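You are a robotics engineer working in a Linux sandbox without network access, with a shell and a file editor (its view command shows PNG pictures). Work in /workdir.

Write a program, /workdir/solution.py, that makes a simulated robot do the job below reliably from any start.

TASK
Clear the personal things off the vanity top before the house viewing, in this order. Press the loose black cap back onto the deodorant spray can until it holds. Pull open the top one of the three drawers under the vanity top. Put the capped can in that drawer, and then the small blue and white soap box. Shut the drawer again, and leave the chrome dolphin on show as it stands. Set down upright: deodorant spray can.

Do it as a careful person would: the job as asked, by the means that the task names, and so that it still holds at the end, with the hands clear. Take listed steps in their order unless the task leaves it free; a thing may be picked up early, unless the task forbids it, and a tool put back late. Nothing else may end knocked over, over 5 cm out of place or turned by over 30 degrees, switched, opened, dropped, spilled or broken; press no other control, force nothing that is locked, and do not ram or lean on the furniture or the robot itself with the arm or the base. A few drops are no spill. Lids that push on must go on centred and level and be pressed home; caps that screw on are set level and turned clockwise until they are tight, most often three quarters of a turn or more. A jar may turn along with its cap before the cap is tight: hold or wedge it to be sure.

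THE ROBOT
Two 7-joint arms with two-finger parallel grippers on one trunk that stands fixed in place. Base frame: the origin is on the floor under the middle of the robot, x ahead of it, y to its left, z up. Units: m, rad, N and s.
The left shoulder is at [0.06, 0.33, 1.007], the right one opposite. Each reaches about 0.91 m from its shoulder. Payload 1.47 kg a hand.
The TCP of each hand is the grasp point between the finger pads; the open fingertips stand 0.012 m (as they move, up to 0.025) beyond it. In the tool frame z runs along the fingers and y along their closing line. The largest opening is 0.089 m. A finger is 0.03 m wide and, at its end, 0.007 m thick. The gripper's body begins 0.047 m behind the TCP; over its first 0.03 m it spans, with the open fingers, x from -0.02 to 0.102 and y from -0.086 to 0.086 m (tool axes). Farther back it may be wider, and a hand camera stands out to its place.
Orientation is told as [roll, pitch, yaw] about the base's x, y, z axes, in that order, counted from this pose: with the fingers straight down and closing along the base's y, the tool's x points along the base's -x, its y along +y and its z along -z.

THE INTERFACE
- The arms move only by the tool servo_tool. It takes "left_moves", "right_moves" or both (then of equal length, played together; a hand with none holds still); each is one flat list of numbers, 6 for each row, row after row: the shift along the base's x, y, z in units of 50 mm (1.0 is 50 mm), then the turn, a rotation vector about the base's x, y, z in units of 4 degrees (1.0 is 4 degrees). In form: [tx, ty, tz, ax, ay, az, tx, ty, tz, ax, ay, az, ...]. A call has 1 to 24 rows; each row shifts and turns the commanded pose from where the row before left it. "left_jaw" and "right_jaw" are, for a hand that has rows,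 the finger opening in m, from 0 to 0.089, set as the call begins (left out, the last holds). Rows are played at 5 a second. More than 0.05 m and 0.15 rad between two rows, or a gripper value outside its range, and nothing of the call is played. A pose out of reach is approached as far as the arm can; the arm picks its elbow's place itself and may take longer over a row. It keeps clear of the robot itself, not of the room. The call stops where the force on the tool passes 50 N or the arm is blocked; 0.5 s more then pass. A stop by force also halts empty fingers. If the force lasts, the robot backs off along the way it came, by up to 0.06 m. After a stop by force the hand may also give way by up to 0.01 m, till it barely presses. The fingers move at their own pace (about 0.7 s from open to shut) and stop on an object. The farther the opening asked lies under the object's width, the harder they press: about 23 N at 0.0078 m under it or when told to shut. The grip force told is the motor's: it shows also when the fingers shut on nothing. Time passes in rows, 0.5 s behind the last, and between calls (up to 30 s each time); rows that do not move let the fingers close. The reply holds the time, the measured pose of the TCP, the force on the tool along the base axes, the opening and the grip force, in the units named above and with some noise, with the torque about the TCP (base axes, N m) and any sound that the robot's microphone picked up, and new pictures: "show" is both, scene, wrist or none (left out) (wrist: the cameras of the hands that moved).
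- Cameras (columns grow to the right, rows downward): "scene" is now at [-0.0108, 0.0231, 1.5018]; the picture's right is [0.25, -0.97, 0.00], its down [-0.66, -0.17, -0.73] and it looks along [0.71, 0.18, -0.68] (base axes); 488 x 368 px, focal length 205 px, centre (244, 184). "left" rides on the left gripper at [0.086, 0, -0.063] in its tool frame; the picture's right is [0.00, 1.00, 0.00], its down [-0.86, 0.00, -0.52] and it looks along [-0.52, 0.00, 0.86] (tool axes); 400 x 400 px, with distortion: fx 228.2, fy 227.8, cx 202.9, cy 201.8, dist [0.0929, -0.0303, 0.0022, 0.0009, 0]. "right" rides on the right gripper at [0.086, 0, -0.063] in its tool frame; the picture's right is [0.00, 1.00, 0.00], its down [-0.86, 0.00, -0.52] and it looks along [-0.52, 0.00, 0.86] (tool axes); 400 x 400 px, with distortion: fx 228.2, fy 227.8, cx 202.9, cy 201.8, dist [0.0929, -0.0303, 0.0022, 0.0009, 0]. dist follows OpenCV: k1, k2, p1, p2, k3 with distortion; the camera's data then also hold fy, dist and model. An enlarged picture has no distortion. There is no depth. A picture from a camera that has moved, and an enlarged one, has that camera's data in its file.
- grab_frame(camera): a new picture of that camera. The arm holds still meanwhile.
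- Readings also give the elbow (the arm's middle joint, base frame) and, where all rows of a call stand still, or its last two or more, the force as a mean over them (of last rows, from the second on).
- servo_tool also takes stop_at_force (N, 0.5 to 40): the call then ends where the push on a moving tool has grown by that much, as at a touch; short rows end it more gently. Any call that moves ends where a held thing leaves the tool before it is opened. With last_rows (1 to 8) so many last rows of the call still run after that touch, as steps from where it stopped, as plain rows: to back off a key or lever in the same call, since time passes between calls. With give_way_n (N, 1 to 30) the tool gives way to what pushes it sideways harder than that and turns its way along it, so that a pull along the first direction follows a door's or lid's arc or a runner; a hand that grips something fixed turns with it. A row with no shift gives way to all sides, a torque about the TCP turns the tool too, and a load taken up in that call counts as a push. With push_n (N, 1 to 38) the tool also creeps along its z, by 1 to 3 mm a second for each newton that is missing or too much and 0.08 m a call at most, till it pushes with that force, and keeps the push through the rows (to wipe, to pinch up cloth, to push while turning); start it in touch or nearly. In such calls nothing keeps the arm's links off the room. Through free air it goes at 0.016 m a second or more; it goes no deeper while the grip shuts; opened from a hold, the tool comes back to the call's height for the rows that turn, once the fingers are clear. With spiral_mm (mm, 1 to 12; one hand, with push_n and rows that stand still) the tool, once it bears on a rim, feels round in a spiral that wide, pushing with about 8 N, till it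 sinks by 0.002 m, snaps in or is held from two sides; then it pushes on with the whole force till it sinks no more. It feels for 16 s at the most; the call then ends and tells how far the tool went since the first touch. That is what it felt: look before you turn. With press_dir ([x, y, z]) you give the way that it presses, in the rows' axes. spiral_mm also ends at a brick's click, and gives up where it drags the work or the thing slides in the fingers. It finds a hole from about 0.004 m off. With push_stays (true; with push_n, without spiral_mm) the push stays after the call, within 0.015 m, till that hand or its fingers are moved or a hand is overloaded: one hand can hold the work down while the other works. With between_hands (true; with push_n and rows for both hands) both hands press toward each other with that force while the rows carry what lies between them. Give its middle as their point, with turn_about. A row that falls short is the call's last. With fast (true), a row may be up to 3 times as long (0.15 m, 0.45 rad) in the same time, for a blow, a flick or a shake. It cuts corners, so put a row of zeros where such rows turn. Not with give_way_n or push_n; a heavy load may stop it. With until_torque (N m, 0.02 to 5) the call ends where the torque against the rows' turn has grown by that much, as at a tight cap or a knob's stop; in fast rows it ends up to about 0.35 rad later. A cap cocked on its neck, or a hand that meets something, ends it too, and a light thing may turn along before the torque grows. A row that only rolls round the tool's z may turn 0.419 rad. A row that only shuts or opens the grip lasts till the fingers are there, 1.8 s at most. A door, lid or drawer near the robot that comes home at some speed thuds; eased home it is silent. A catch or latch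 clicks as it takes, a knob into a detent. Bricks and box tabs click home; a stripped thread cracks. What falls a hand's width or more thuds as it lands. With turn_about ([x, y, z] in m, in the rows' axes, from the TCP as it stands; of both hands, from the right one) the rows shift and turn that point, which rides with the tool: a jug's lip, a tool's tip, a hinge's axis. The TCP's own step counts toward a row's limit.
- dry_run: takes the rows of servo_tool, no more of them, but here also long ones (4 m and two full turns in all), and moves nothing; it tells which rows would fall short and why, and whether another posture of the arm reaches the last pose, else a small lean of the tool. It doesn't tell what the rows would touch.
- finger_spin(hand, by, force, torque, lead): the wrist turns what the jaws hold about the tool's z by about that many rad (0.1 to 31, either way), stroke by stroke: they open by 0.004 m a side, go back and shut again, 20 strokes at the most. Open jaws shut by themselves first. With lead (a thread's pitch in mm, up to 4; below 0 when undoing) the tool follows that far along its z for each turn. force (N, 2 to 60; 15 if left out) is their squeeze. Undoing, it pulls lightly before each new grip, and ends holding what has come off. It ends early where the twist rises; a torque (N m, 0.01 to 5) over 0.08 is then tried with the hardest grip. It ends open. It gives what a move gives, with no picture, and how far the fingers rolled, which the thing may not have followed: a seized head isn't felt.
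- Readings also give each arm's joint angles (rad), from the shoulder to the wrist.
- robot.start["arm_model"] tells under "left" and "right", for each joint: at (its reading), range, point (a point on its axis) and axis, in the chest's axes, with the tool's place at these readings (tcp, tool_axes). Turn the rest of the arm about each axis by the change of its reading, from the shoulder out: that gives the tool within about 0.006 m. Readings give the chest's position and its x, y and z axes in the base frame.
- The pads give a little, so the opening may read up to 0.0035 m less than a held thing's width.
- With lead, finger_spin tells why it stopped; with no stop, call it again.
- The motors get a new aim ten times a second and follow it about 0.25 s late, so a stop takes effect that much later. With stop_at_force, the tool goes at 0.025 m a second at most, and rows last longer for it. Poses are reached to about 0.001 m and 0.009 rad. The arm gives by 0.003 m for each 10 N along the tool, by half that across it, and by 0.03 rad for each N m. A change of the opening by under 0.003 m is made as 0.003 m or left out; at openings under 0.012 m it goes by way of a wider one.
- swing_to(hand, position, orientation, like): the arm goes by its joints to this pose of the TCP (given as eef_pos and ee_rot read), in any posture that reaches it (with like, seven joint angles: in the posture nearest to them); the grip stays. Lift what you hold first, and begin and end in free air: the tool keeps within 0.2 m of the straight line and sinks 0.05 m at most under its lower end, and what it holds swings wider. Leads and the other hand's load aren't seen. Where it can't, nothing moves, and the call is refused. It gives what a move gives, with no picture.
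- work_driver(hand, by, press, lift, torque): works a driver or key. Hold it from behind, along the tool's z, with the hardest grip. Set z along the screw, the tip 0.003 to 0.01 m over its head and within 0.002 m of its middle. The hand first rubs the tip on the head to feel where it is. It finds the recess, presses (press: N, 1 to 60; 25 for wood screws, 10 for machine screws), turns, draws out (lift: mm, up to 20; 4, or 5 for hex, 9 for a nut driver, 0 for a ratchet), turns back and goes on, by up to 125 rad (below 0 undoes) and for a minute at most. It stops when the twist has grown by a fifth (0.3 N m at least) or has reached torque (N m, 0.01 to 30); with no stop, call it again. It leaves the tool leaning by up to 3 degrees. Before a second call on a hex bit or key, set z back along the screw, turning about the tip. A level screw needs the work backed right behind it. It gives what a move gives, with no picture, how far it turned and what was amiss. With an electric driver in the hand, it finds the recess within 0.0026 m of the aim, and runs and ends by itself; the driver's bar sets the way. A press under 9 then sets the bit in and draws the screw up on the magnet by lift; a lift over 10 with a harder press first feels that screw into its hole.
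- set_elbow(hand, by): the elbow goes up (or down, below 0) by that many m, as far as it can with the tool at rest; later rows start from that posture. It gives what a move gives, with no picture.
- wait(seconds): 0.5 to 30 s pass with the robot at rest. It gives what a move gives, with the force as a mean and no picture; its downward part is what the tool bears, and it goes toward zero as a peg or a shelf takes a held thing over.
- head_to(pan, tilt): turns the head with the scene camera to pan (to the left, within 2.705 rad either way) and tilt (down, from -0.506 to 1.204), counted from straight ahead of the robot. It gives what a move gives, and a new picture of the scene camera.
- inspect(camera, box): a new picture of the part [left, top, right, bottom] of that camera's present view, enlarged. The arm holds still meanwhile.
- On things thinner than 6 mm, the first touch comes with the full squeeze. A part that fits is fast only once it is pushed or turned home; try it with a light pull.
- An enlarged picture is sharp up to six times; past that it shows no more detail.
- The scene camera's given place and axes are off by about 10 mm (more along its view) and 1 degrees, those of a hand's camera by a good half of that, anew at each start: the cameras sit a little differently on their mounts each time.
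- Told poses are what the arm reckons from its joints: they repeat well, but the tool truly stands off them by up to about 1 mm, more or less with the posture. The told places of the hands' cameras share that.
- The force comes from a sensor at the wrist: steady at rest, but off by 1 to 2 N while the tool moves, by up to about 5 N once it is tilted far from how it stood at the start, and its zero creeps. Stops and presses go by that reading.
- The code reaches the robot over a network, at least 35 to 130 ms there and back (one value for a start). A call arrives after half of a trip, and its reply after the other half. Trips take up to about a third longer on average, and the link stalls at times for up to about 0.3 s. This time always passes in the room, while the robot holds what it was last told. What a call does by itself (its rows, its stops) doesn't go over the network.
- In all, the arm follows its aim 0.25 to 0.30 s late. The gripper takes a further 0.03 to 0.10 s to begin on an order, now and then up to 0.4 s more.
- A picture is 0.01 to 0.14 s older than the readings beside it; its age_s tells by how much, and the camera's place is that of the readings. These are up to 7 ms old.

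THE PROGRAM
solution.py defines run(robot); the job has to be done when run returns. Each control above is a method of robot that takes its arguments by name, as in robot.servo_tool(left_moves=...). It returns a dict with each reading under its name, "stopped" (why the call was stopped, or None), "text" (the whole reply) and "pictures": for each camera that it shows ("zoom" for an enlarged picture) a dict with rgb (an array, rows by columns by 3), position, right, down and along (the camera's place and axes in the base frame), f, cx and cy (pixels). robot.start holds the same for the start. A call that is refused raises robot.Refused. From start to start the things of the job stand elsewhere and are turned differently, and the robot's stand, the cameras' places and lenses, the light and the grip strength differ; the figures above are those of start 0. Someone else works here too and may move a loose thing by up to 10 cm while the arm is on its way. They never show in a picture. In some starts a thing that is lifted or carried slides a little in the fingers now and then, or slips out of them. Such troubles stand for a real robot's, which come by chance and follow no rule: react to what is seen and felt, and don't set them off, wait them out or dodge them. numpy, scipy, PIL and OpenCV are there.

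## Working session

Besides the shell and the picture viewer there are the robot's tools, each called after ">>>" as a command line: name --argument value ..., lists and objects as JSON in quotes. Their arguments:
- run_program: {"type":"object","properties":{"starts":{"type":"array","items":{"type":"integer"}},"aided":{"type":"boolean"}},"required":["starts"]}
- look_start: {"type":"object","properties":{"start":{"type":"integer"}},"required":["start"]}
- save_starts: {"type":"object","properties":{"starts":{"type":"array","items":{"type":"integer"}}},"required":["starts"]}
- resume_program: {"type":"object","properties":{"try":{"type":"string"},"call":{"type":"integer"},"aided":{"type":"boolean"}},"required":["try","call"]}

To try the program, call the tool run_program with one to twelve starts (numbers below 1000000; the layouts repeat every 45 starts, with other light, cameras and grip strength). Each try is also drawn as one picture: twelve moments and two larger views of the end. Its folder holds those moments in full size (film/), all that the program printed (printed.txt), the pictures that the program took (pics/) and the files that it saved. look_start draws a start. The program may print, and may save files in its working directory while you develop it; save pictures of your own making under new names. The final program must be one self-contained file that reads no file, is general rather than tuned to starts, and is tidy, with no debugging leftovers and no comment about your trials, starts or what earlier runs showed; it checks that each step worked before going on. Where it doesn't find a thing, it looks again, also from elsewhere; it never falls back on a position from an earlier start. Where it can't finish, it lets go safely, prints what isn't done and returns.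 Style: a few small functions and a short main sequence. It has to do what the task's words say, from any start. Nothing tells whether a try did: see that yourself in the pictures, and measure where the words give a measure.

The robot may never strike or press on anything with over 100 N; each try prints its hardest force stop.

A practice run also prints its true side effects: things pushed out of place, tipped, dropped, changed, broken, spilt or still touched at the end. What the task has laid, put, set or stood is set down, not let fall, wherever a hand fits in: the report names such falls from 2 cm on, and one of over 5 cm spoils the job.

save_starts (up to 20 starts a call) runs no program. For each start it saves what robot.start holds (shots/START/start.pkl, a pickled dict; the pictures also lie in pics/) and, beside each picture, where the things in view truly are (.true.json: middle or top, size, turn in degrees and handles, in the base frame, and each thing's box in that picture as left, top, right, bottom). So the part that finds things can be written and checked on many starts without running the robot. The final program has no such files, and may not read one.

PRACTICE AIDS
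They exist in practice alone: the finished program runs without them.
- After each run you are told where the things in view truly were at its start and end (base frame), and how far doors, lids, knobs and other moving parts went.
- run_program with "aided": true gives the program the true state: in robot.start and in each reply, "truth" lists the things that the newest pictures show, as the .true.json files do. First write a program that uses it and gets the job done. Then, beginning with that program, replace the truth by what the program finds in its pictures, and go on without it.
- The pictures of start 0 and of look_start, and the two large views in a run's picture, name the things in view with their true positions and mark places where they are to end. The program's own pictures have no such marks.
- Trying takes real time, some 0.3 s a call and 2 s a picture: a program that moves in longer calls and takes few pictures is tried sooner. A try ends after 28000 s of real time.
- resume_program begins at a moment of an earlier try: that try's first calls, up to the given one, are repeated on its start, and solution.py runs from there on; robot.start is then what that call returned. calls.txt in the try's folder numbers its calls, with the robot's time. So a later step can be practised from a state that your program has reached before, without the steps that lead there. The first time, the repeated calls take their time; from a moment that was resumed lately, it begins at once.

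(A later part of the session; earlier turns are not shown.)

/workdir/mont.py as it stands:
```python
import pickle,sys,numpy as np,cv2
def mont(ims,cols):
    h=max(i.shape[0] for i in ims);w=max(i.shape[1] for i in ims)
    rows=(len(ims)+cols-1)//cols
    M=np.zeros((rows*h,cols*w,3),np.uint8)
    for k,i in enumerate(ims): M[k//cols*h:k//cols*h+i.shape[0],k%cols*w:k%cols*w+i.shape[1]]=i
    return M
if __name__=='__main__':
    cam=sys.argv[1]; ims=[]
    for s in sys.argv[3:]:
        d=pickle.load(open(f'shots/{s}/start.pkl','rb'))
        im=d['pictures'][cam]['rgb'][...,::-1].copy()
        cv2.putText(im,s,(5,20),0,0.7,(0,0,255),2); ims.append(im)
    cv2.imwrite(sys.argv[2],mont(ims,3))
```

```bash
cd /workdir; cat src/f_eyes.py src/f_find.py
```

```text
# ---------------------------------------------------------------- looking

SURE = {"cap": 0.55, "can": 0.56, "capped can": 0.56, "soap box": 0.38, "dolphin": 0.2}  # least score of a match


def best_match(maps, names, places, strictness, walls=()):
    """The name and pose of whichever thing shows best at one of the places; the pose is None if none does."""
    found = [(*clues.best(name, places, stance), name)
             for clues in maps for name in names for stance in stances(name)]
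    score, pose, name = max(found, key=lambda match: match[0])
    if walls and name == "capped can" and score < 0.75 * strictness ** 2:
        leaning = maps[0].best_of(name, leaning_poses(name, places, walls), True)
        score, pose = leaning if leaning[0] > score + 0.05 else (score, pose)
    return name, pose if score > strictness * SURE[name] else None


class Eyes:
    """Takes pictures and enters what they show into the room."""

    def __init__(self, body, room):
        self.body, self.room = body, room
        self.lenses = {hand: View(body.state["pictures"][hand]) for hand in HANDS}
        self.tools = {hand: body.pose(hand) for hand in HANDS}
        self.mounts = {hand: [] for hand in HANDS}
        self.marked = np.zeros(FLOOR_MAP, bool)

    def mount(self, hand):
        steps, weights = zip(*self.mounts[hand])
        return np.average(steps, 0, weights)

    def look(self, hand, points=None):
        """A hand camera's whole view, or the part of it that holds the points, enlarged."""
        lens, tool = self.lenses[hand], self.body.pose(hand)
        box = np.r_[0, 0, lens.size]
        if points is not None:
            pixels = lens.project(apply(self.tools[hand] @ np.linalg.inv(tool), points))
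            half = np.clip(np.ptp(pixels, axis=0).max() / 2, 34, lens.size.min() / 2)
            centre = np.clip((pixels.min(0) + pixels.max(0)) / 2, half, lens.size - half)
            box = np.r_[centre - half, centre + half]
        picture = self.body.call("inspect", camera=hand, box=box.round().astype(int).tolist())["pictures"]["zoom"]
        if points is None and (self.body.width(hand) > OPEN - 0.001 or not self.mounts[hand]):
            self.mounts[hand].append(measure_mount(View(picture), tool))
        view, spheres = View(picture, moved(self.mount(hand))), hand_spheres(self.body.width(hand))
        view.hide(apply(tool, spheres[:, :3]), spheres[:, 3])
        return view

    def spot_vanity(self):
        """Find the vanity roughly with the head's camera."""
        places = grid(np.arange(0.2, 1.0, 0.005), np.arange(-0.8, 0.8, 0.005), [0])
        for pan, tilt in ((-0.22, 0.8), (0.3, 0.85), (-0.7, 0.85), (0.0, 1.0)):
            view = View(self.body.call("head_to", pan=pan, tilt=tilt)["pictures"]["scene"])
            self.room.vanity = find_vanity(view, places, np.arange(-1.3, 1.3, 0.03))
            if self.room.vanity is not None:
                return
        raise Failed("the drawers were not found")

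    def measure_vanity(self, hand):
        room, view = self.room, self.look(hand)
        headings = room.ahead() + np.arange(-0.15, 0.15, 0.015)
        pose = find_vanity(view, around(room.vanity[:3, 3], 0.08, 0.003), headings)
        if pose is None:
            raise Failed("the drawers were not made out from close by")
        room.vanity, trim = square_up(view, pose)
        self.mounts[hand].append((self.mount(hand) + trim, np.array([0, 0, 0, 1e5, 1e5, 0])))

    def measure_drawer(self, hand):
        """Read off its knob how far out the nearly shut drawer is."""
        view, knob, outs = self.look(hand), self.room.vanity @ shift(z=KNOB_Z[0]), np.arange(-0.02, 0.1, 0.001)
        gold = golden(view, 0.03 * view.scale(knob[:3, 3]))
        self.room.slide_to(outs[sample(gold, view.project(apply(knob, np.outer(outs, (-1, 0, 0))))).argmax()])

    def examine(self, hand, name, pose, names):
        """Look closely where a thing seems to be; note which of the names it is and how it rests."""
        view = self.look(hand, middle(name, pose) + grid(*[(-1, 1)] * 3) * (max(SIZES[name]) / 2 + 0.015))
        for other in set(self.room.things) - set(names) - {"dolphin"} if name == "dolphin" else ():
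            view.hide_thing(other, self.room.things[other])
        walls = self.room.walls() * (name == "capped can" and in_drawer(pose))
        unsure = walls or name == "can" and lying(pose)
        places = around(foot(name, pose), *(0.048, 0.004) if unsure else (0.018, 0.003))
        name, pose = best_match([Clues(view, pose[:3, 3])], names, places, 1, walls)
        if pose is not None:
            pose = refine(view, name, pose, bool(walls) and lying(pose))
            self.room.note(name, which_way_up(view, pose) if name == "cap" else pose)

    def search(self, hand, maps, places, kinds, walls=()):
        """Pick out one kind of thing after another, leaving aside what the earlier ones cover."""
        for names in kinds:
            name, pose = best_match(maps, names, places, 0.75, walls)
            if pose is not None:
                self.examine(hand, name, pose, names)
            for name in set(names) & set(self.room.things):
                for clues in maps:
                    clues.view.hide_thing(name, self.room.things[name])

    def survey_top(self, hand):
        """Find on the top, in two enlarged halves, whatever is not known to be in the drawer."""
        vanity, things = self.room.vanity, self.room.things
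        maps = []
        for ys in (-0.58, -0.08), (-0.18, 0.29):
            corners = apply(vanity, grid((0, 0.42), ys, (TOP_Z, TOP_Z + 0.04)))
            maps.append(Clues(self.look(hand, corners), corners.mean(0)))
        places = apply(vanity, grid(np.arange(0.012, 0.425, 0.004), np.arange(-0.58, 0.28, 0.004), [TOP_Z]))
        stowed = {name for name, pose in things.items() if in_drawer(pose)}
        kinds = [names for names in (("can", "capped can"), ("soap box",)) if stowed.isdisjoint(names)]
        self.search(hand, maps, places, kinds)
        self.search(hand, maps, places, [("dolphin",)] if "capped can" in things else [("cap",), ("dolphin",)])

    def survey_drawer(self, hand, names):
        """Find the named things in the drawer, and whatever else lies on its floor."""
        room, drawer, view = self.room, self.room.drawer(), self.look(hand)
        places = apply(drawer, grid(np.arange(0.07, 0.37, 0.005), np.arange(-0.16, 0.161, 0.005), [FLOOR_Z]))
        self.search(hand, [Clues(view, places.mean(0))], places, [(name,) for name in names], room.walls())
        room.brushes = []
        seen, marked = find_clutter(view, drawer, room.solids())
        self.marked = np.where(seen, marked, self.marked)
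        room.brushes = clutter_solids(self.marked)

    def track(self, hand, name, load=None):
        """The pose of a thing that the hand is close to; where it can be seen, it must be about where it was."""
        view, old = self.look(hand), self.room.things[name]
        if load:
            view.hide_thing(load.name, self.body.pose(hand) @ np.linalg.inv(load.hold))
        parts = apply(old, shape(name, 1.0).points) + (0, 0, 0.004)
        view.hide(parts[view.screened(parts, self.room.walls(), 0.0)], [0.01] * len(parts))
        clues = Clues(view, middle(name, old))
        if clues.in_sight(name, old) < 0.6:
            return old
        angles = np.zeros(1) if name in ROUND and not lying(old) else np.arange(-0.45, 0.5, 0.09)
        turns = spins(angles) @ resting(name, old)
        score, pose = clues.best(name, around(foot(name, old), 0.012, 0.003), turns[np.abs(angles) < 0.1])
        rival, _ = clues.best(name, around(foot(name, old), 0.045, 0.003), turns)
        if score < max(0.75 * SURE[name] * clues.in_sight(name, old), rival - 0.2):
            raise Failed(f"the {name} is no longer where it was")
        self.room.note(name, refine(view, name, pose))
        return self.room.things[name]


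# ---------------------------------------------------------------- finding the vanity

GAPS = joined([segment((0.021, y, 0.2), (0.021, y, 0.76), 28) for y in (0.215, -0.215)] +
              [segment((0.021, -0.2, z), (0.021, 0.2, z), 20) for z in (0.571, 0.375)])


def nudged(vanity, step):
    return vanity @ shift(*step[:2]) @ turn(z=step[2])


def golden(view, size):
    """How much yellower than their surroundings spots of this many pixels are."""
    red, green, blue = np.moveaxis(view.rgb + 10, 2, 0)
    yellow = blur(np.log((red + green) / 2 / blue), size / 5)
    return cv2.morphologyEx(yellow, cv2.MORPH_TOPHAT, np.ones((int(2 * size) | 1,) * 2))


def find_vanity(view, places, headings):
    """The vanity's pose, from three brass knobs over one of the places and the gaps round the drawers."""
    size = 0.03 * view.scale(places.mean(0) + (0, 0, KNOB_Z[1]))
    gold = blur(cv2.dilate(golden(view, size), np.ones((int(size / 2) | 1,) * 2)), 1)
    pixels = view.project(places[:, None] + np.outer(KNOB_Z, (0, 0, 1)))
    knobs = np.cbrt((sample(gold, pixels) * view.shows(pixels)).prod(1))
    near = np.arange(-0.012, 0.013, 0.004)
    poses = spread_over(places[knobs.argmax()] + grid(near, near, [0]), spins(headings))
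    pixels, normals, _ = view.outline(GAPS, poses)
    guess = poses[np.sqrt(np.clip(view.groove(pixels, normals), 0, 20) * view.shows(pixels)).sum(1).argmax()]
    step, misses, lengths = fit(view, GAPS, lambda step: nudged(guess, step), np.array([0.02, 0.02, 0.05]),
                                (4, 2), view.groove, 2.0)
    return nudged(guess, step) if knobs.max() > 0.12 and (misses < 1.5) @ lengths > 0.45 * lengths.sum() else None


def square_up(view, vanity):
    """The vanity's pose and the turn of the hand's camera that together fit the gaps best."""
    def pose_of(step):
        return view.seen_after(np.r_[0, 0, 0, step[3:]], nudged(vanity, step))

    step, _, _ = fit(view, GAPS, pose_of, np.r_[0.02, 0.02, 0.05, [0.012] * 3], (3, 2, 1.5), view.groove, 2.0)
    return nudged(vanity, step), np.r_[0, 0, 0, step[3:]]


# ---------------------------------------------------------------- finding things

FLOOR_CELLS = grid(np.linspace(0.072, 0.368, 75), np.linspace(-0.156, 0.156, 79), [FLOOR_Z + 0.007])
FLOOR_MAP = 75, 79
DOLPHIN_BODY = [(0.015, 0, 0.01), (-0.02, 0, 0.012), (-0.055, 0, 0.03), (-0.04, 0, 0.06),
                (0.0, 0, 0.115), (0.03, 0, 0.115), (0.055, 0, 0.117)]


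def ring(radius, z, end):
    """A rim: it shows where its side faces the camera, or its end does (upper 1, lower -1, none 0)."""
    out, along = TURNS[:, :3, 0], TURNS[:, :3, 1]
    faces = np.stack([out, np.tile((0, 0, end), (len(out), 1)) if end else out], 1)
    return Edges(radius * out + (0, 0, z), radius * along * np.pi / 12, faces)


def box_edges(half):
    parts = []
    for a, b, along in (np.roll(np.eye(3), k, 0) for k in range(3)):
        for i, j in grid((-1, 1), (-1, 1)):
            middle, run = (i * a + j * b) * half + (0, 0, SOAP[2] / 2), along * (half - 0.005)
            parts.append(segment(middle - run, middle + run, int(along @ half / 0.005), (i * a, j * b)))
    return parts


def shape(name, distance_from_axis):
    """A thing's edges in its own frame; a round one as they show from the side of its x axis."""
    if name == "soap box":
        stripe = segment((-0.04, -0.003, SOAP[2]), (0.04, -0.003, SOAP[2]), 10, [(0, 0, 1)] * 2)
        return joined(box_edges(SOAP / 2 - (0.0015, 0.001, 0.001)) + [stripe])
    if name == "dolphin":
        base = ring(1, 0.003, 1)
        return Edges(base.points * (0.048, 0.031, 1) - (0.006, 0, 0), base.along * (0.048, 0.031, 1), base.faces)
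    top = 0.118 if name == "can" else SIZES[name][2] - 0.0025
    sides = [turn(z=way * np.arccos(RADIUS / max(distance_from_axis, RADIUS)))[:2, 0] for way in (1, -1)]
    parts = [segment((*0.023 * side, 0.002), (*0.023 * side, top), int(top / 0.007)) for side in sides]
    if name == "can":
        parts += [segment((*0.022 * side, 0.121), (*0.0165 * side, 0.14), 5) for side in sides]
        parts += [ring(0.0155, 0.142, 1), ring(0.008, 0.153, 1)]
    else:
        parts += [ring(0.0217, top, 1)] * 2
    seams = {"cap": (), "can": (0.005, 0.118), "capped can": (0.005, 0.118, 0.1225)}[name]
    return joined(parts + [ring(0.0233, z, 0) for z in seams] + [ring(0.0233, 0.001, -1)])


def face_camera(view, name, poses):
    """The poses, those of a round thing spun toward the camera, and the thing's edges."""
    eyes = np.einsum("ni,nij->nj", view.pose[:3, 3] - poses[:, :3, 3], poses[:, :3, :3])
    edges = shape(name, np.median(np.hypot(eyes[:, 0], eyes[:, 1])))
    return poses @ spins(heading(eyes.T)) if name in ROUND else poses, edges


def stances(name):
    """The ways in which a thing can rest on the level: upright first, then tipped."""
    turns = spins(np.arange(40) * np.pi / 20)
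    if name == "dolphin":
        return [TURNS]
    if name in ROUND:
        return [np.eye(4)[None], turns @ resting(name, turn(y=np.pi / 2))]
    tips = turn(x=np.pi), turn(x=np.pi / 2), turn(y=np.pi / 2)
    return [turns] + [turns[:20] @ resting(name, tip) for tip in tips]


def leaning_poses(name, places, walls):
    """The poses over these places in which a round thing, either end up, leans on one of the walls."""
    found = []
    for tilt in np.radians(np.r_[20:75:6, 106:161:6]):
        poses = spread_over(places, FINE_TURNS @ resting(name, turn(y=tilt)))
        poses = poses[np.abs(clearance(name, poses, walls) - 0.002) < 0.008]
        onward = shifted(poses, 0.005 * np.sign(np.cos(tilt)) * unit(poses[:, :3, 2] * (1, 1, 0)))
        found.append(poses[clearance(name, poses, walls) - clearance(name, onward, walls) > 0.001])
    return np.concatenate(found)


class Clues:
    """Coarse maps of a picture: which way its edges run, and where it is dark or blue against the ground."""

    def __init__(self, view, point):
        self.view = view = view.shrunk(point, 600)
        colour = np.percentile(view.rgb[view.clear >= view.clear.max()], 60, 0)
        tone = np.log((view.rgb + 10) / (colour + 10))
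        dy, dx = np.gradient(tone, axis=(0, 1))
        xx, yy, xy = (blur((a * b).mean(2), 0.8) for a, b in ((dx, dx), (dy, dy), (dx, dy)))
        self.cos, self.sin = (part / (xx + yy + 0.03 ** 2) for part in (xx - yy, 2 * xy))
        self.busy = blur((xx + yy) / (xx + yy + 0.04 ** 2), 4)
        self.dark = blur(np.clip((0.7 - view.gray / colour.mean()) / 0.2, 0, 1), 2)
        self.printed = np.minimum(self.busy / 0.3 + self.dark, 1)
        self.blue = blur(np.clip((tone[..., 2] - tone[..., 0] - 0.2) / 0.4, 0, 1), 2)

    def at(self, image, poses, points):
        """The map's values at points of a thing at each pose; middling where they are out of sight."""
        pixels = self.view.project(apply(poses, points))
        return np.where(self.view.shows(pixels), sample(image, pixels), 0.3)

    def colours(self, name, poses):
        """How well the colours fit a thing at each pose, from 0 to 1."""
        if name == "soap box" and upright(poses[0]):
            band, white = (self.at(self.blue, poses, grid((-0.03, -0.01, 0.032), [y], [SOAP[2]])).mean(1)
                           for y in (-0.016, 0.023))
            return np.clip((band - white) / 0.6, 0, 1)
        if name == "soap box":
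            blue = self.at(self.blue, poses, grid((-0.03, 0, 0.03), (-0.02, 0, 0.02), (0.005, 0.03)))
            return 0.7 * np.clip(blue.mean(1) / 0.08, 0, 1)
        if name == "dolphin":
            return np.clip(self.at(self.busy, poses, DOLPHIN_BODY).mean(1) / 0.6, 0, 1) ** 2
        top = SIZES[name][2]
        black = self.at(self.dark, poses, [(0, 0, top - 0.008)])[:, 0]
        if name != "can":
            return black
        printed = self.at(self.printed, poses, grid([0], [0], np.arange(0, 0.15, 0.02))).mean(1)
        return np.minimum(printed / 0.85, 1) * (1 - 0.3 * black)

    def outlines(self, name, poses):
        """How well the picture's edges follow the thing's at each pose, from 0 to 1."""
        poses, edges = face_camera(self.view, name, poses)
        pixels, normals, lengths = self.view.outline(edges, poses)
        x, y = np.moveaxis(normals, -1, 0)
        follow = sample(self.cos, pixels) * (x * x - y * y) + sample(self.sin, pixels) * 2 * x * y
        shown = lengths * self.view.shows(pixels)
        return (follow * shown).sum(1) / np.maximum(shown.sum(1), 0.7 * lengths.sum(1))

    def in_sight(self, name, pose):
        """The best score that a thing could get at the pose, for all that the picture shows of it."""
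        poses, edges = face_camera(self.view, name, pose[None])
        pixels, _, lengths = self.view.outline(edges, poses[0])
        marks = apply(pose, [(0, 0, SIZES[name][2] / 2), (0, 0, SIZES[name][2] - 0.008)])
        share = self.view.shows(pixels) @ lengths / lengths.sum()
        return min(share / 0.7, 1) * self.view.shows(self.view.project(marks)).all()

    def fittest(self, name, poses):
        colours = self.colours(name, poses)
        keep = np.argsort(-colours)[:40000]
        parts = np.array_split(poses[keep], len(keep) // 2000 + 1)
        scores = colours[keep] * np.concatenate([self.outlines(name, part) for part in parts])
        return scores.max(), poses[keep[scores.argmax()]]

    def best_of(self, name, poses, turnable):
        """The score and the pose of the best match for a thing at or right beside one of the poses."""
        if not len(poses):
            return 0.0, np.eye(4)
        _, pose = self.fittest(name, poses)
        turns = spins(np.arange(-0.08, 0.09, 0.02) if turnable else [0]) @ resting(name, pose)
        return self.fittest(name, spread_over(around(foot(name, pose), 0.003, 0.001), turns))

    def best(self, name, places, stance):
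        """The same for a thing in one stance at one of the places."""
        places = places[self.view.frames(self.view.project(places + middle(name, stance[0])))]
        if len(places):
            rough = self.colours(name, spread_over(places, stance[::3])).reshape(len(places), -1).max(1)
            places = places[(rough > 0.4 * rough.max()) & (rough > 0.1)]
        return self.best_of(name, spread_over(places, stance), len(stance) > 1)


def refine(view, name, pose, propped=False):
    """A resting thing's pose, fitted to the picture's edges; its slope too if it may be propped up."""
    spun, edges = face_camera(view, name, pose[None])
    view, across = view.shrunk(pose[:3, 3], 1500), unit(np.cross((0, 0, 1), pose[:3, 2]))
    reach, turnable = 0.005 * view.scale(pose[:3, 3]), name not in ROUND or lying(pose)
    spread = np.array([0.005, 0.005, 0.002 * propped, 0.1 * turnable, 0.1 * propped]) + 1e-5

    def pose_of(step):
        place = foot(name, pose) + (step[0], step[1], max(step[2], -0.002))
        return shift(*place) @ resting(name, turn(z=step[3]) @ turn(*step[4] * across) @ spun[0])

    step, _, _ = fit(view, edges, pose_of, spread, reach / np.array([1, 2, 4]) + 1, view.step, 6.0)
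    return pose_of(step) @ np.linalg.inv(spun[0]) @ pose


def which_way_up(view, pose):
    """The cap's pose, turned end for end if the end that shows says so: the hollow one is much darker."""
    closed = (view.pose[:3, 3] - middle("cap", pose)) @ pose[:3, 2] > 0
    end = ring(0.015, CAP_H * closed, 0).points
    hollow = np.median(sample(view.gray, view.project(apply(pose, end)))) < 0.17 * np.percentile(view.gray, 60)
    return pose @ shift(z=CAP_H) @ turn(y=np.pi) if hollow == closed else pose


def find_clutter(view, drawer, solids):
    """The cells of the drawer's floor that are in plain sight, and those of them that something lies on."""
    cells = apply(drawer, FLOOR_CELLS)
    pixels = view.project(cells)
    seen = view.shows(pixels) & ~view.screened(cells, solids, 0.006)
    floor = sample(np.log(blur(view.gray, 1) + 10), pixels).reshape(FLOOR_MAP)
    marked = np.abs(floor - cv2.medianBlur(floor, 5)) + np.hypot(*np.gradient(floor)) > 0.08
    closed = cv2.morphologyEx(marked.astype(np.uint8), cv2.MORPH_CLOSE, np.ones((3, 3)))
    return seen.reshape(FLOOR_MAP), cv2.erode(closed, np.ones((3, 3))) > 0


def clutter_solids(marked):
    """Low boxes, in the drawer's frame, that cover the marked cells of its floor; narrow ones are lower."""
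    count, labels = cv2.connectedComponents(marked.astype(np.uint8))
    boxes = []
    for cells in (FLOOR_CELLS[labels.ravel() == k] for k in range(1, count) if (labels == k).sum() > 25):
        frame = turn(z=heading(np.linalg.eigh(np.cov(cells.T))[1][:, -1]))
        cells = np.array(sorted((cells @ frame[:3, :3]).tolist()))
        for part in np.array_split(cells, int(1 + np.ptp(cells[:, 0]) / 0.045)):
            (x0, y0, _), (x1, y1, _) = part.min(0) - 0.003, part.max(0) + 0.003
            boxes.append(solid(frame, ((x0, x1), (y0, y1), (FLOOR_Z, FLOOR_Z + min(0.6 * (y1 - y0), 0.025)))))
    return boxes
```

```bash
cd /workdir; cat pm.py; ls runs/040_start310 runs/040_start310/pics | head -120; cat runs/040_start310/printed.txt; wc -l runs/040_start310/calls.txt
```

```text
# pm.py RUN START cols first last [step] [scale] : montage of the program's own pictures (pics/)
import sys,glob,cv2,os
from mont import mont
run,s,cols,a,b=map(int,sys.argv[1:6]);step=int(sys.argv[6]) if len(sys.argv)>6 else 1;sc=float(sys.argv[7]) if len(sys.argv)>7 else 1
fs=sorted(glob.glob(f'runs/{run:03d}_start{s}/pics/*zoom.png'),key=lambda f:int(os.path.basename(f).split('_')[0]));print(len(fs));ims=[]
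for i in list(range(len(fs)))[a:b:step]:
    im=cv2.resize(cv2.imread(fs[i]),(int(400*sc),int(400*sc)),interpolation=cv2.INTER_AREA);cv2.putText(im,f'{i} {os.path.basename(fs[i])[:-9]}',(5,15),0,.5,(0,0,255));ims.append(im)
cv2.imwrite('v/a.png',mont(ims,cols))
runs/040_start310:
calls.txt
film
film.png
pics
printed.txt
solution.py

runs/040_start310/pics:
000_left.json
000_left.png
000_right.json
000_right.png
000_scene.json
000_scene.png
001_zoom.json
001_zoom.png
006_zoom.json
006_zoom.png
011_scene.json
011_scene.png
019_zoom.json
019_zoom.png
025_zoom.json
025_zoom.png
026_zoom.json
026_zoom.png
027_zoom.json
027_zoom.png
029_zoom.json
029_zoom.png
031_zoom.json
031_zoom.png
032_zoom.json
032_zoom.png
038_zoom.json
038_zoom.png
042_zoom.json
042_zoom.png
044_zoom.json
044_zoom.png
051_zoom.json
051_zoom.png
066_zoom.json
066_zoom.png
067_zoom.json
067_zoom.png
068_zoom.json
068_zoom.png
070_zoom.json
070_zoom.png
072_zoom.json
072_zoom.png
096_zoom.json
096_zoom.png
108_zoom.json
108_zoom.png
109_zoom.json
109_zoom.png
110_zoom.json
110_zoom.png
112_zoom.json
112_zoom.png
114_zoom.json
114_zoom.png
119_zoom.json
119_zoom.png
122_zoom.json
122_zoom.png
124_zoom.json
124_zoom.png
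141_zoom.json
141_zoom.png
142_zoom.json
142_zoom.png
148_zoom.json
148_zoom.png
159_zoom.json
159_zoom.png
162_zoom.json
162_zoom.png
165_zoom.json
165_zoom.png
187_zoom.json
187_zoom.png
198_zoom.json
198_zoom.png
199_zoom.json
199_zoom.png
200_zoom.json
200_zoom.png
201_zoom.json
201_zoom.png
203_zoom.json
203_zoom.png
207_zoom.json
207_zoom.png
210_zoom.json
210_zoom.png
212_zoom.json
212_zoom.png
238_zoom.json
238_zoom.png
249_zoom.json
249_zoom.png
250_zoom.json
250_zoom.png
251_zoom.json
251_zoom.png
252_zoom.json
252_zoom.png
253_zoom.json
253_zoom.png
258_zoom.json
258_zoom.png
261_zoom.json
261_zoom.png
263_zoom.json
263_zoom.png
282_zoom.json
Not done (the capped can is no longer where it was): put the can in, put the soap box in
612 runs/040_start310/calls.txt
```

```bash
cd /workdir; python pm.py 40 310 5 22 42 1 0.8
```

```text
169
```

View /workdir/v/a.png

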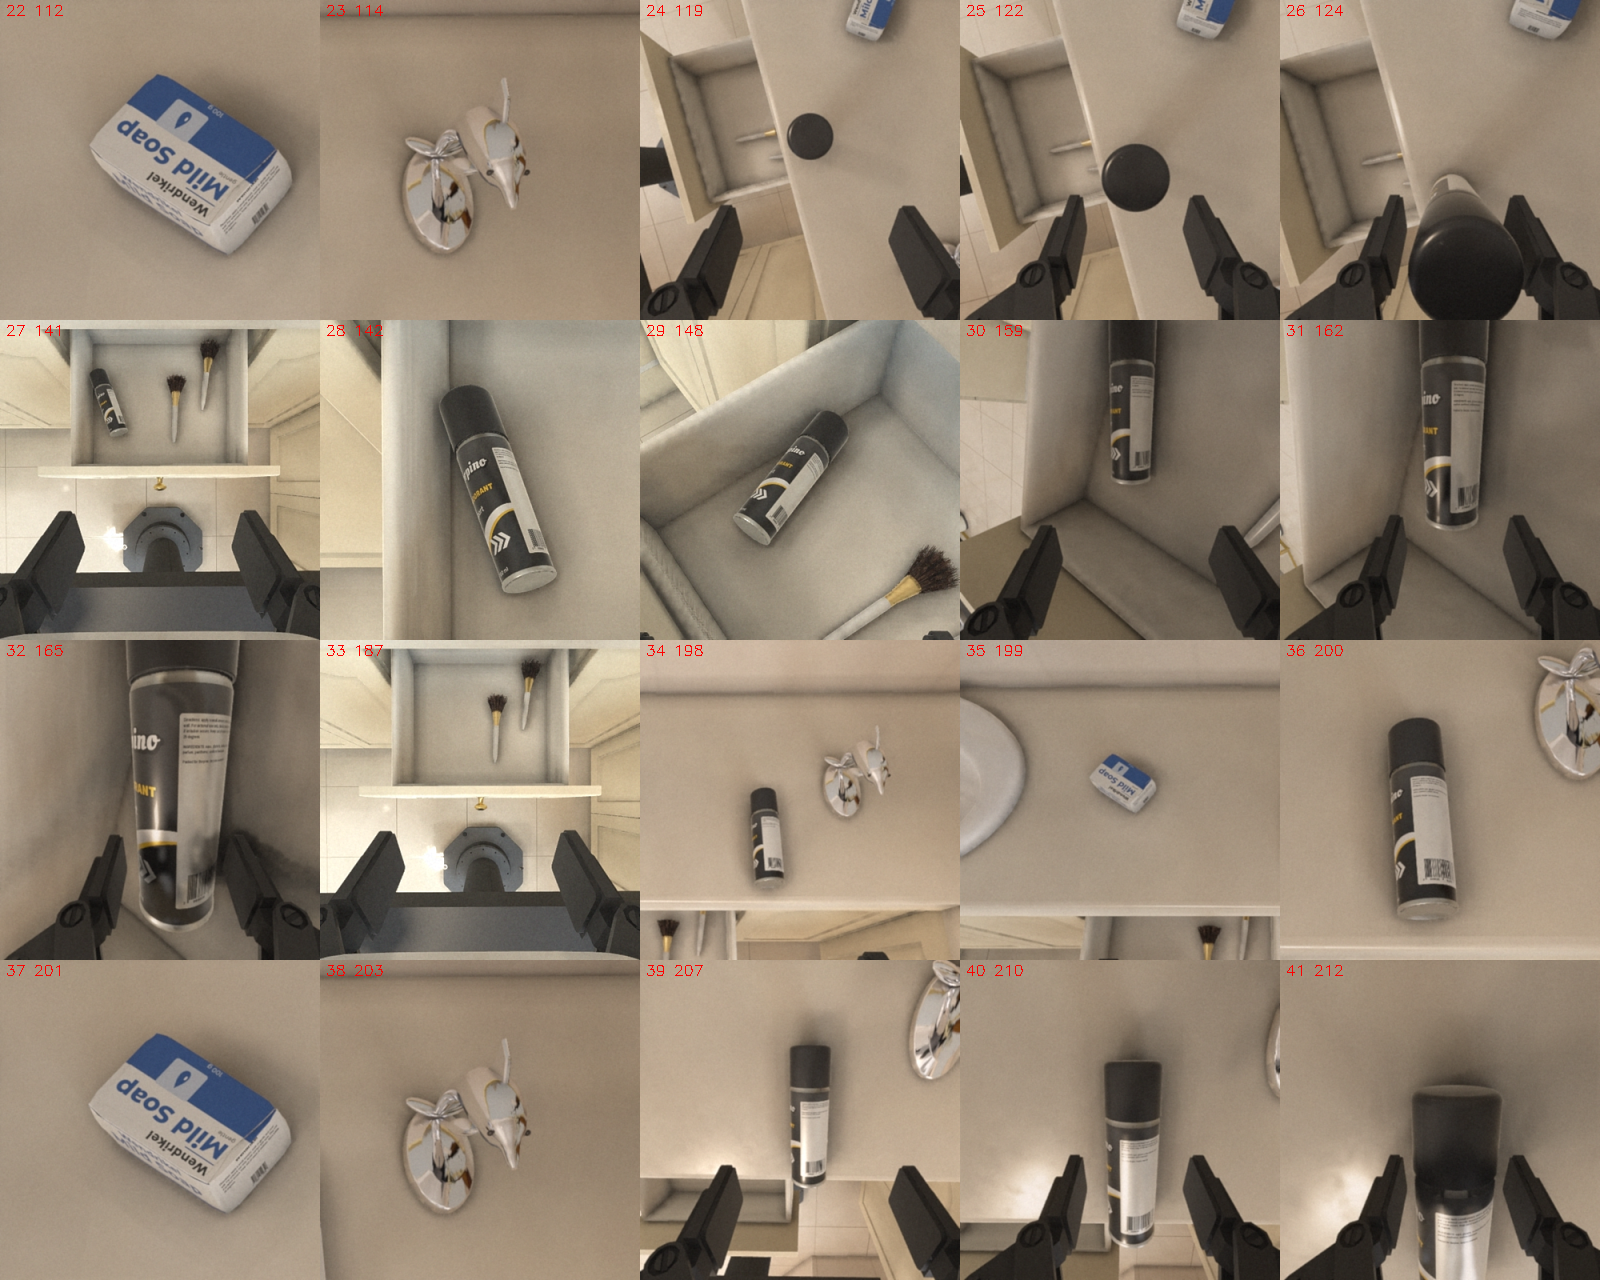

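```bash
cd /workdir; python pm.py 40 310 6 42 72 1 0.66
```

```text
169
```

View /workdir/v/a.png

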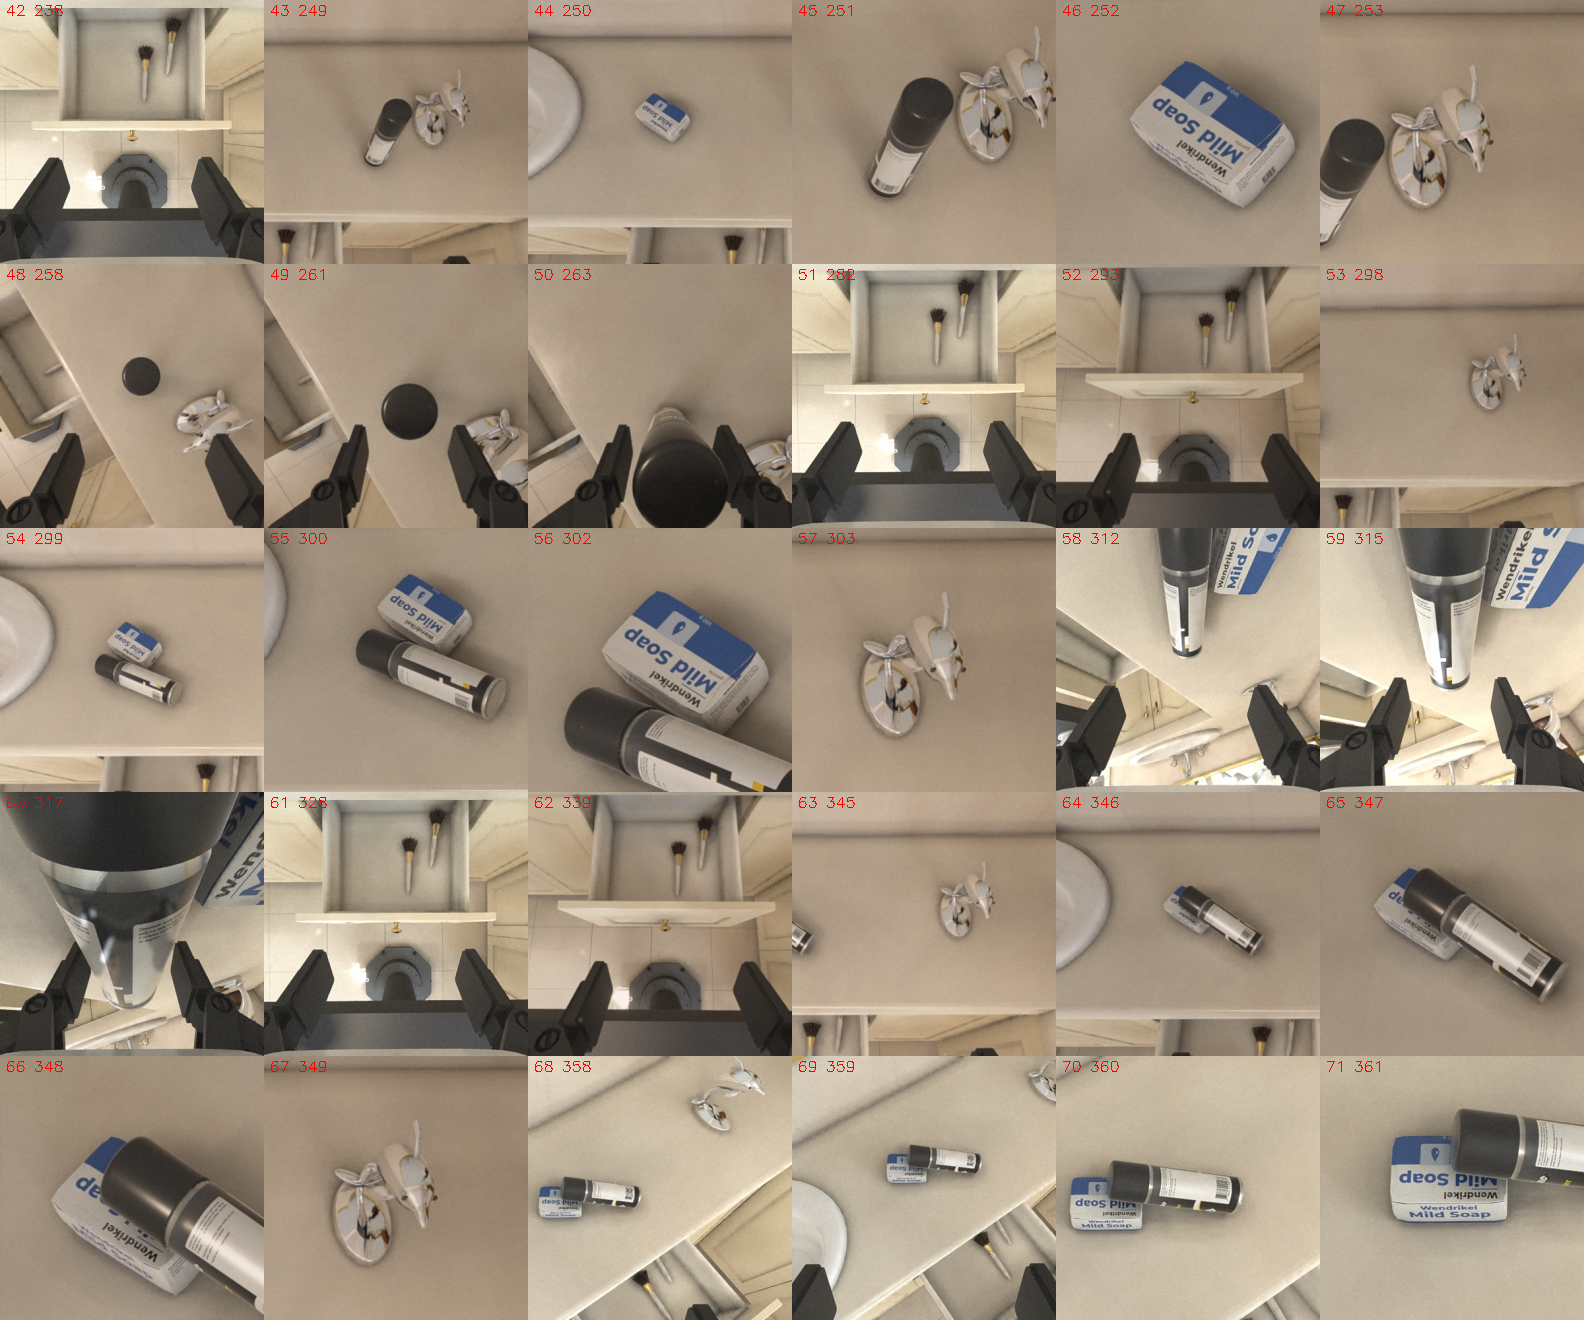

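```bash
cd /workdir; sed -n '120,300p' runs/040_start310/calls.txt | cut -c1-170
```

```text
120 326.1 s inspect
121 339.4 s servo_tool
122 342.2 s swing_to
123 344.1 s swing_to
124 347.0 s swing_to
125 349.6 s swing_to
126 351.6 s swing_to
127 354.1 s servo_tool
128 357.5 s servo_tool
129 357.6 s inspect
130 359.9 s servo_tool
131 361.5 s servo_tool
132 361.6 s inspect
133 364.7 s servo_tool
134 365.7 s servo_tool
135 365.8 s inspect
136 367.3 s servo_tool
137 368.5 s servo_tool
138 369.9 s servo_tool
139 373.3 s servo_tool
140 377.2 s servo_tool
141 378.2 s servo_tool
142 379.2 s servo_tool
143 383.5 s servo_tool
144 384.9 s servo_tool
145 386.5 s servo_tool
146 388.6 s servo_tool
147 390.0 s servo_tool
148 392.1 s swing_to
149 393.9 s swing_to
150 396.6 s swing_to
151 398.5 s swing_to
152 401.1 s swing_to
153 403.1 s servo_tool
154 404.6 s servo_tool
155 404.7 s inspect
156 407.2 s servo_tool
157 409.2 s swing_to
158 411.1 s swing_to
159 413.8 s swing_to
160 416.2 s swing_to
161 418.0 s swing_to
162 420.4 s swing_to
163 422.8 s servo_tool
164 423.7 s servo_tool
165 423.8 s inspect
166 423.9 s inspect
167 441.8 s inspect
168 458.5 s inspect
169 459.9 s inspect
170 466.8 s swing_to
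171 467.9 s servo_tool
172 469.7 s servo_tool
173 469.8 s inspect
174 472.1 s servo_tool
175 473.6 s servo_tool
176 473.7 s inspect
177 477.6 s servo_tool
178 477.7 s inspect
179 479.8 s servo_tool
180 481.0 s servo_tool
181 482.5 s servo_tool
182 488.1 s servo_tool
183 489.0 s servo_tool
184 490.0 s servo_tool
185 491.0 s servo_tool
186 495.2 s servo_tool
187 496.6 s servo_tool
188 498.2 s servo_tool
189 500.3 s servo_tool
190 501.7 s servo_tool
191 503.6 s swing_to
192 505.1 s swing_to
193 507.9 s swing_to
194 510.6 s swing_to
195 512.6 s swing_to
196 514.1 s swing_to
197 516.8 s swing_to
198 519.4 s swing_to
199 521.2 s swing_to
200 522.4 s servo_tool
201 524.8 s servo_tool
202 524.8 s inspect
203 527.1 s servo_tool
204 529.8 s swing_to
205 531.7 s swing_to
206 534.3 s swing_to
207 536.0 s swing_to
208 537.7 s swing_to
209 539.5 s swing_to
210 541.0 s servo_tool
211 542.0 s servo_tool
212 542.0 s inspect
213 542.1 s inspect
214 556.8 s inspect
215 568.4 s inspect
216 569.3 s inspect
217 577.8 s swing_to
218 579.0 s servo_tool
219 580.5 s servo_tool
220 580.5 s inspect
221 582.3 s servo_tool
222 583.9 s servo_tool
223 583.9 s inspect
224 587.2 s servo_tool
225 587.2 s inspect
226 588.7 s servo_tool
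227 589.9 s servo_tool
228 593.4 s servo_tool
229 594.7 s servo_tool
230 595.5 s servo_tool
231 596.5 s servo_tool
232 598.0 s swing_to
233 600.3 s swing_to
234 602.1 s swing_to
235 603.7 s swing_to
236 606.0 s swing_to
237 607.6 s swing_to
238 609.6 s swing_to
239 612.3 s swing_to
240 614.9 s swing_to
241 616.0 s servo_tool
242 617.6 s servo_tool
243 617.7 s inspect
244 634.1 s servo_tool
245 636.8 s swing_to
246 638.9 s swing_to
247 641.5 s swing_to
248 643.6 s swing_to
249 645.6 s swing_to
250 647.7 s swing_to
251 649.5 s servo_tool
252 651.2 s servo_tool
253 651.3 s inspect
254 671.0 s servo_tool
255 672.5 s swing_to
256 673.7 s servo_tool
257 674.7 s servo_tool
258 674.8 s inspect
259 674.9 s inspect
260 688.4 s inspect
261 704.1 s inspect
262 705.5 s inspect
263 715.2 s swing_to
264 717.6 s swing_to
265 719.5 s swing_to
266 722.1 s swing_to
267 725.1 s swing_to
268 727.0 s servo_tool
269 729.1 s servo_tool
270 729.2 s inspect
271 730.8 s servo_tool
272 732.3 s servo_tool
273 732.4 s inspect
274 735.6 s servo_tool
275 735.7 s inspect
276 737.1 s servo_tool
277 738.2 s servo_tool
278 740.3 s servo_tool
279 741.9 s servo_tool
280 742.6 s servo_tool
281 744.0 s servo_tool
282 745.7 s swing_to
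283 747.4 s swing_to
284 749.2 s servo_tool
285 750.8 s servo_tool
286 750.8 s inspect
287 770.9 s servo_tool
288 772.9 s swing_to
289 775.6 s swing_to
290 777.6 s swing_to
291 779.6 s swing_to
292 782.3 s swing_to
293 784.2 s swing_to
294 785.4 s servo_tool
295 787.4 s servo_tool
296 787.5 s inspect
297 807.4 s servo_tool
298 809.7 s swing_to
299 810.9 s servo_tool
300 812.6 s servo_tool
```

```bash
cd /workdir; cat endstate.py; cat devtail.py; for r in 035 036 037 038 039; do for d in runs/${r}_*; do echo "$d $(grep -c -i 'slipped' $d/notes.txt 2>/dev/null) $(grep -i -o 'the [a-z ]* slipped' $d/notes.txt 2>/dev/null | sort | uniq -c | tr '\n' ' ')"; done; done
```

```text
# endstate.py RUN : last true sighting of each thing, in the drawer's frame
from dev import *
for s,L in logs(int(sys.argv[1])):
    last={}
    for i,l in enumerate(L):
        for t in l['truth'] or []:
            if l['vanity'] is not None and t['name'] in('deodorant can','lid','soap box'):
                last[t['name']]=(i,apply(np.linalg.inv(l['vanity']@shift(-l['out'])),t['centre']).round(3).tolist(),t['tilt'])
    print(s,len(L),last)

# ======== development only ========
import pickle,sys,traceback,time
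LOG=[];NOTE=[];JOB=[]
def note(*a): NOTE.append(f"{JOB[0].body.state['t']:.0f} "+' '.join(str(x) for x in a))
def wrap(cls,name,after):
    f=getattr(cls,name) if cls else globals()[name]
    def g(*a,**k):
        r=f(*a,**k);after(r,*a,**k);return r
    setattr(cls,name,g) if cls else globals().__setitem__(name,g)
wrap(Hands,'__init__',lambda r,s,robot:JOB.append(s))
def _call(r,s,control,**a):
    if control in('inspect','head_to'):
        J=JOB[0];cam=a.get('camera','scene');fr=sys._getframe(2);st=[]
        while fr and len(st)<3:
            if fr.f_code.co_name not in('g','look','<listcomp>','<lambda>'): st.append(fr.f_code.co_name+(' '+str(fr.f_locals['name']) if 'name' in fr.f_locals and not st else ''))
            fr=fr.f_back
        M=J.eyes.mounts.get(cam)
        LOG.append(dict(name=st[0],cam=cam,pic=r['pictures'].get('zoom') or r['pictures'][cam],state={k:v for k,v in s.state.items() if k not in('pictures','text','truth','arm_model')},truth=r.get('truth'),
          vanity=J.room.vanity,out=J.room.out,things=dict(J.room.things),load=J.load and tuple(J.load),brushes=[tuple(b) for b in J.room.brushes],
          mount=moved(J.eyes.mount(cam)) if M else np.eye(4)))
    if r.get('stopped') and 'as much as was asked' not in r['stopped']: note('STOP',r['stopped'][:150]);print(' STOP',s.state['t'],r['stopped'][:120])
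    if r.get('heard'): note('heard',r['heard'])
    for k in r:
        if 'reach' in k or 'short' in k: note('REACH',k,r[k])
    if control=='servo_tool' and 'push_n' in a: note('push',a['push_n'],[np.round(r[h+'_force'],1) for h in HANDS if h+'_moves' in a])
wrap(Body,'call',_call)
def _best(r,s,name,poses,turnable): LOG[-1].setdefault('scores',[]).append((name,round(float(r[0]),2),r[1]))
wrap(Clues,'best_of',_best)
def _note(r,s,name,pose):
    V=np.linalg.inv(s.vanity)@pose;e=''
    for t in (LOG[-1]['truth'] or []):
        if t['name']=={'cap':'lid','can':'deodorant can','capped can':'deodorant can','dolphin':'chrome dolphin'}.get(name,name): e=f"err {((middle(name,pose)-t['centre'])[:2]*1e3).round()} tilt {t['tilt']}"
    note(f'#{len(LOG)-1}',LOG[-1]['name'],'->',name,foot(name,V).round(3),V[2,2].round(1),max([x[1] for x in LOG[-1].get('scores',[]) if x[0]==name] or [0]),e)
wrap(Room,'note',_note)
wrap(Room,'slide_to',lambda r,s,out: note('out',round(out,4)) if sys._getframe(2).f_code.co_name!='slide_with' else 0)
wrap(Hands,'lower',lambda r,s,pose,above:note('lower',round(r,4),((s.pose()-pose)[:3,3]*1e3).round(1)))
for n in('carry','drag','slide'):
    wrap(Planner,n,lambda r,s,*a,n=n:note(n,a[0],r and (r.hand,round(float(r.cost),1),[round(float(lean(r.poses[k])),2) for k in('pick','place','touch','hook','grip') if k in r.poses])))
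_init=Failed.__init__
def _failed(s,*a):
    _init(s,*a);note('FAILED',*a);print(' trouble',JOB[0].body.state['t'],f'#{len(LOG)-1}',str(a[0])[:100])
Failed.__init__=_failed
_run=run
def run(robot):
    t=time.time()
    try: _run(robot)
    except Exception: traceback.print_exc(file=sys.stdout)
    print(' t',JOB[0].body.state['t'],'pics',len(LOG),f'real {time.time()-t:.0f}')
    pickle.dump(LOG,open('log.pkl','wb'));open('notes.txt','w').write('\n'.join(NOTE)+'\n')
runs/035_start103 0 
runs/035_start104 3       3 the cap slipped 
runs/035_start112 0 
runs/035_start120 2       2 the soap box slipped 
runs/035_start123 0 
runs/035_start124 1       1 the soap box slipped 
runs/035_start130 1       1 the capped can slipped 
runs/035_start132 0 
runs/035_start134 0 
runs/035_start91 0 
runs/035_start97 0 
runs/035_start98 0 
runs/036_start135 0 
runs/036_start137 0 
runs/036_start138 0 
runs/036_start139 0 
runs/036_start141 0 
runs/036_start145 0 
runs/036_start146 0 
runs/036_start150 0 
runs/036_start151 0 
runs/036_start152 1       1 the soap box slipped 
runs/036_start153 0 
runs/036_start154 0 
runs/037_start200 2       1 the can slipped       1 the cap slipped 
runs/037_start201 1       1 the soap box slipped 
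runs/037_start203 0 
runs/037_start204 0 
runs/037_start205 0 
runs/037_start206 0 
runs/037_start207 0 
runs/037_start208 0 
runs/037_start209 0 
runs/037_start211 0 
runs/037_start212 5       4 the capped can slipped       1 the soap box slipped 
runs/037_start215 0 
runs/038_start1 0 
runs/038_start12 0 
runs/038_start36 0 
runs/038_start37 0 
runs/038_start38 0 
runs/038_start39 0 
runs/038_start41 0 
runs/038_start43 0 
runs/038_start46 0 
runs/038_start5 0 
runs/038_start9 0 
runs/038_start91 0 
runs/039_start226 0 
runs/039_start230 1       1 the soap box slipped 
runs/039_start234 0 
runs/039_start237 0 
runs/039_start239 0 
runs/039_start245 0 
runs/039_start261 0 
runs/039_start262 1       1 the capped can slipped 
runs/039_start263 0 
runs/039_start264 1       1 the soap box slipped 
runs/039_start266 0 
runs/039_start268 1       1 the capped can slipped 
```

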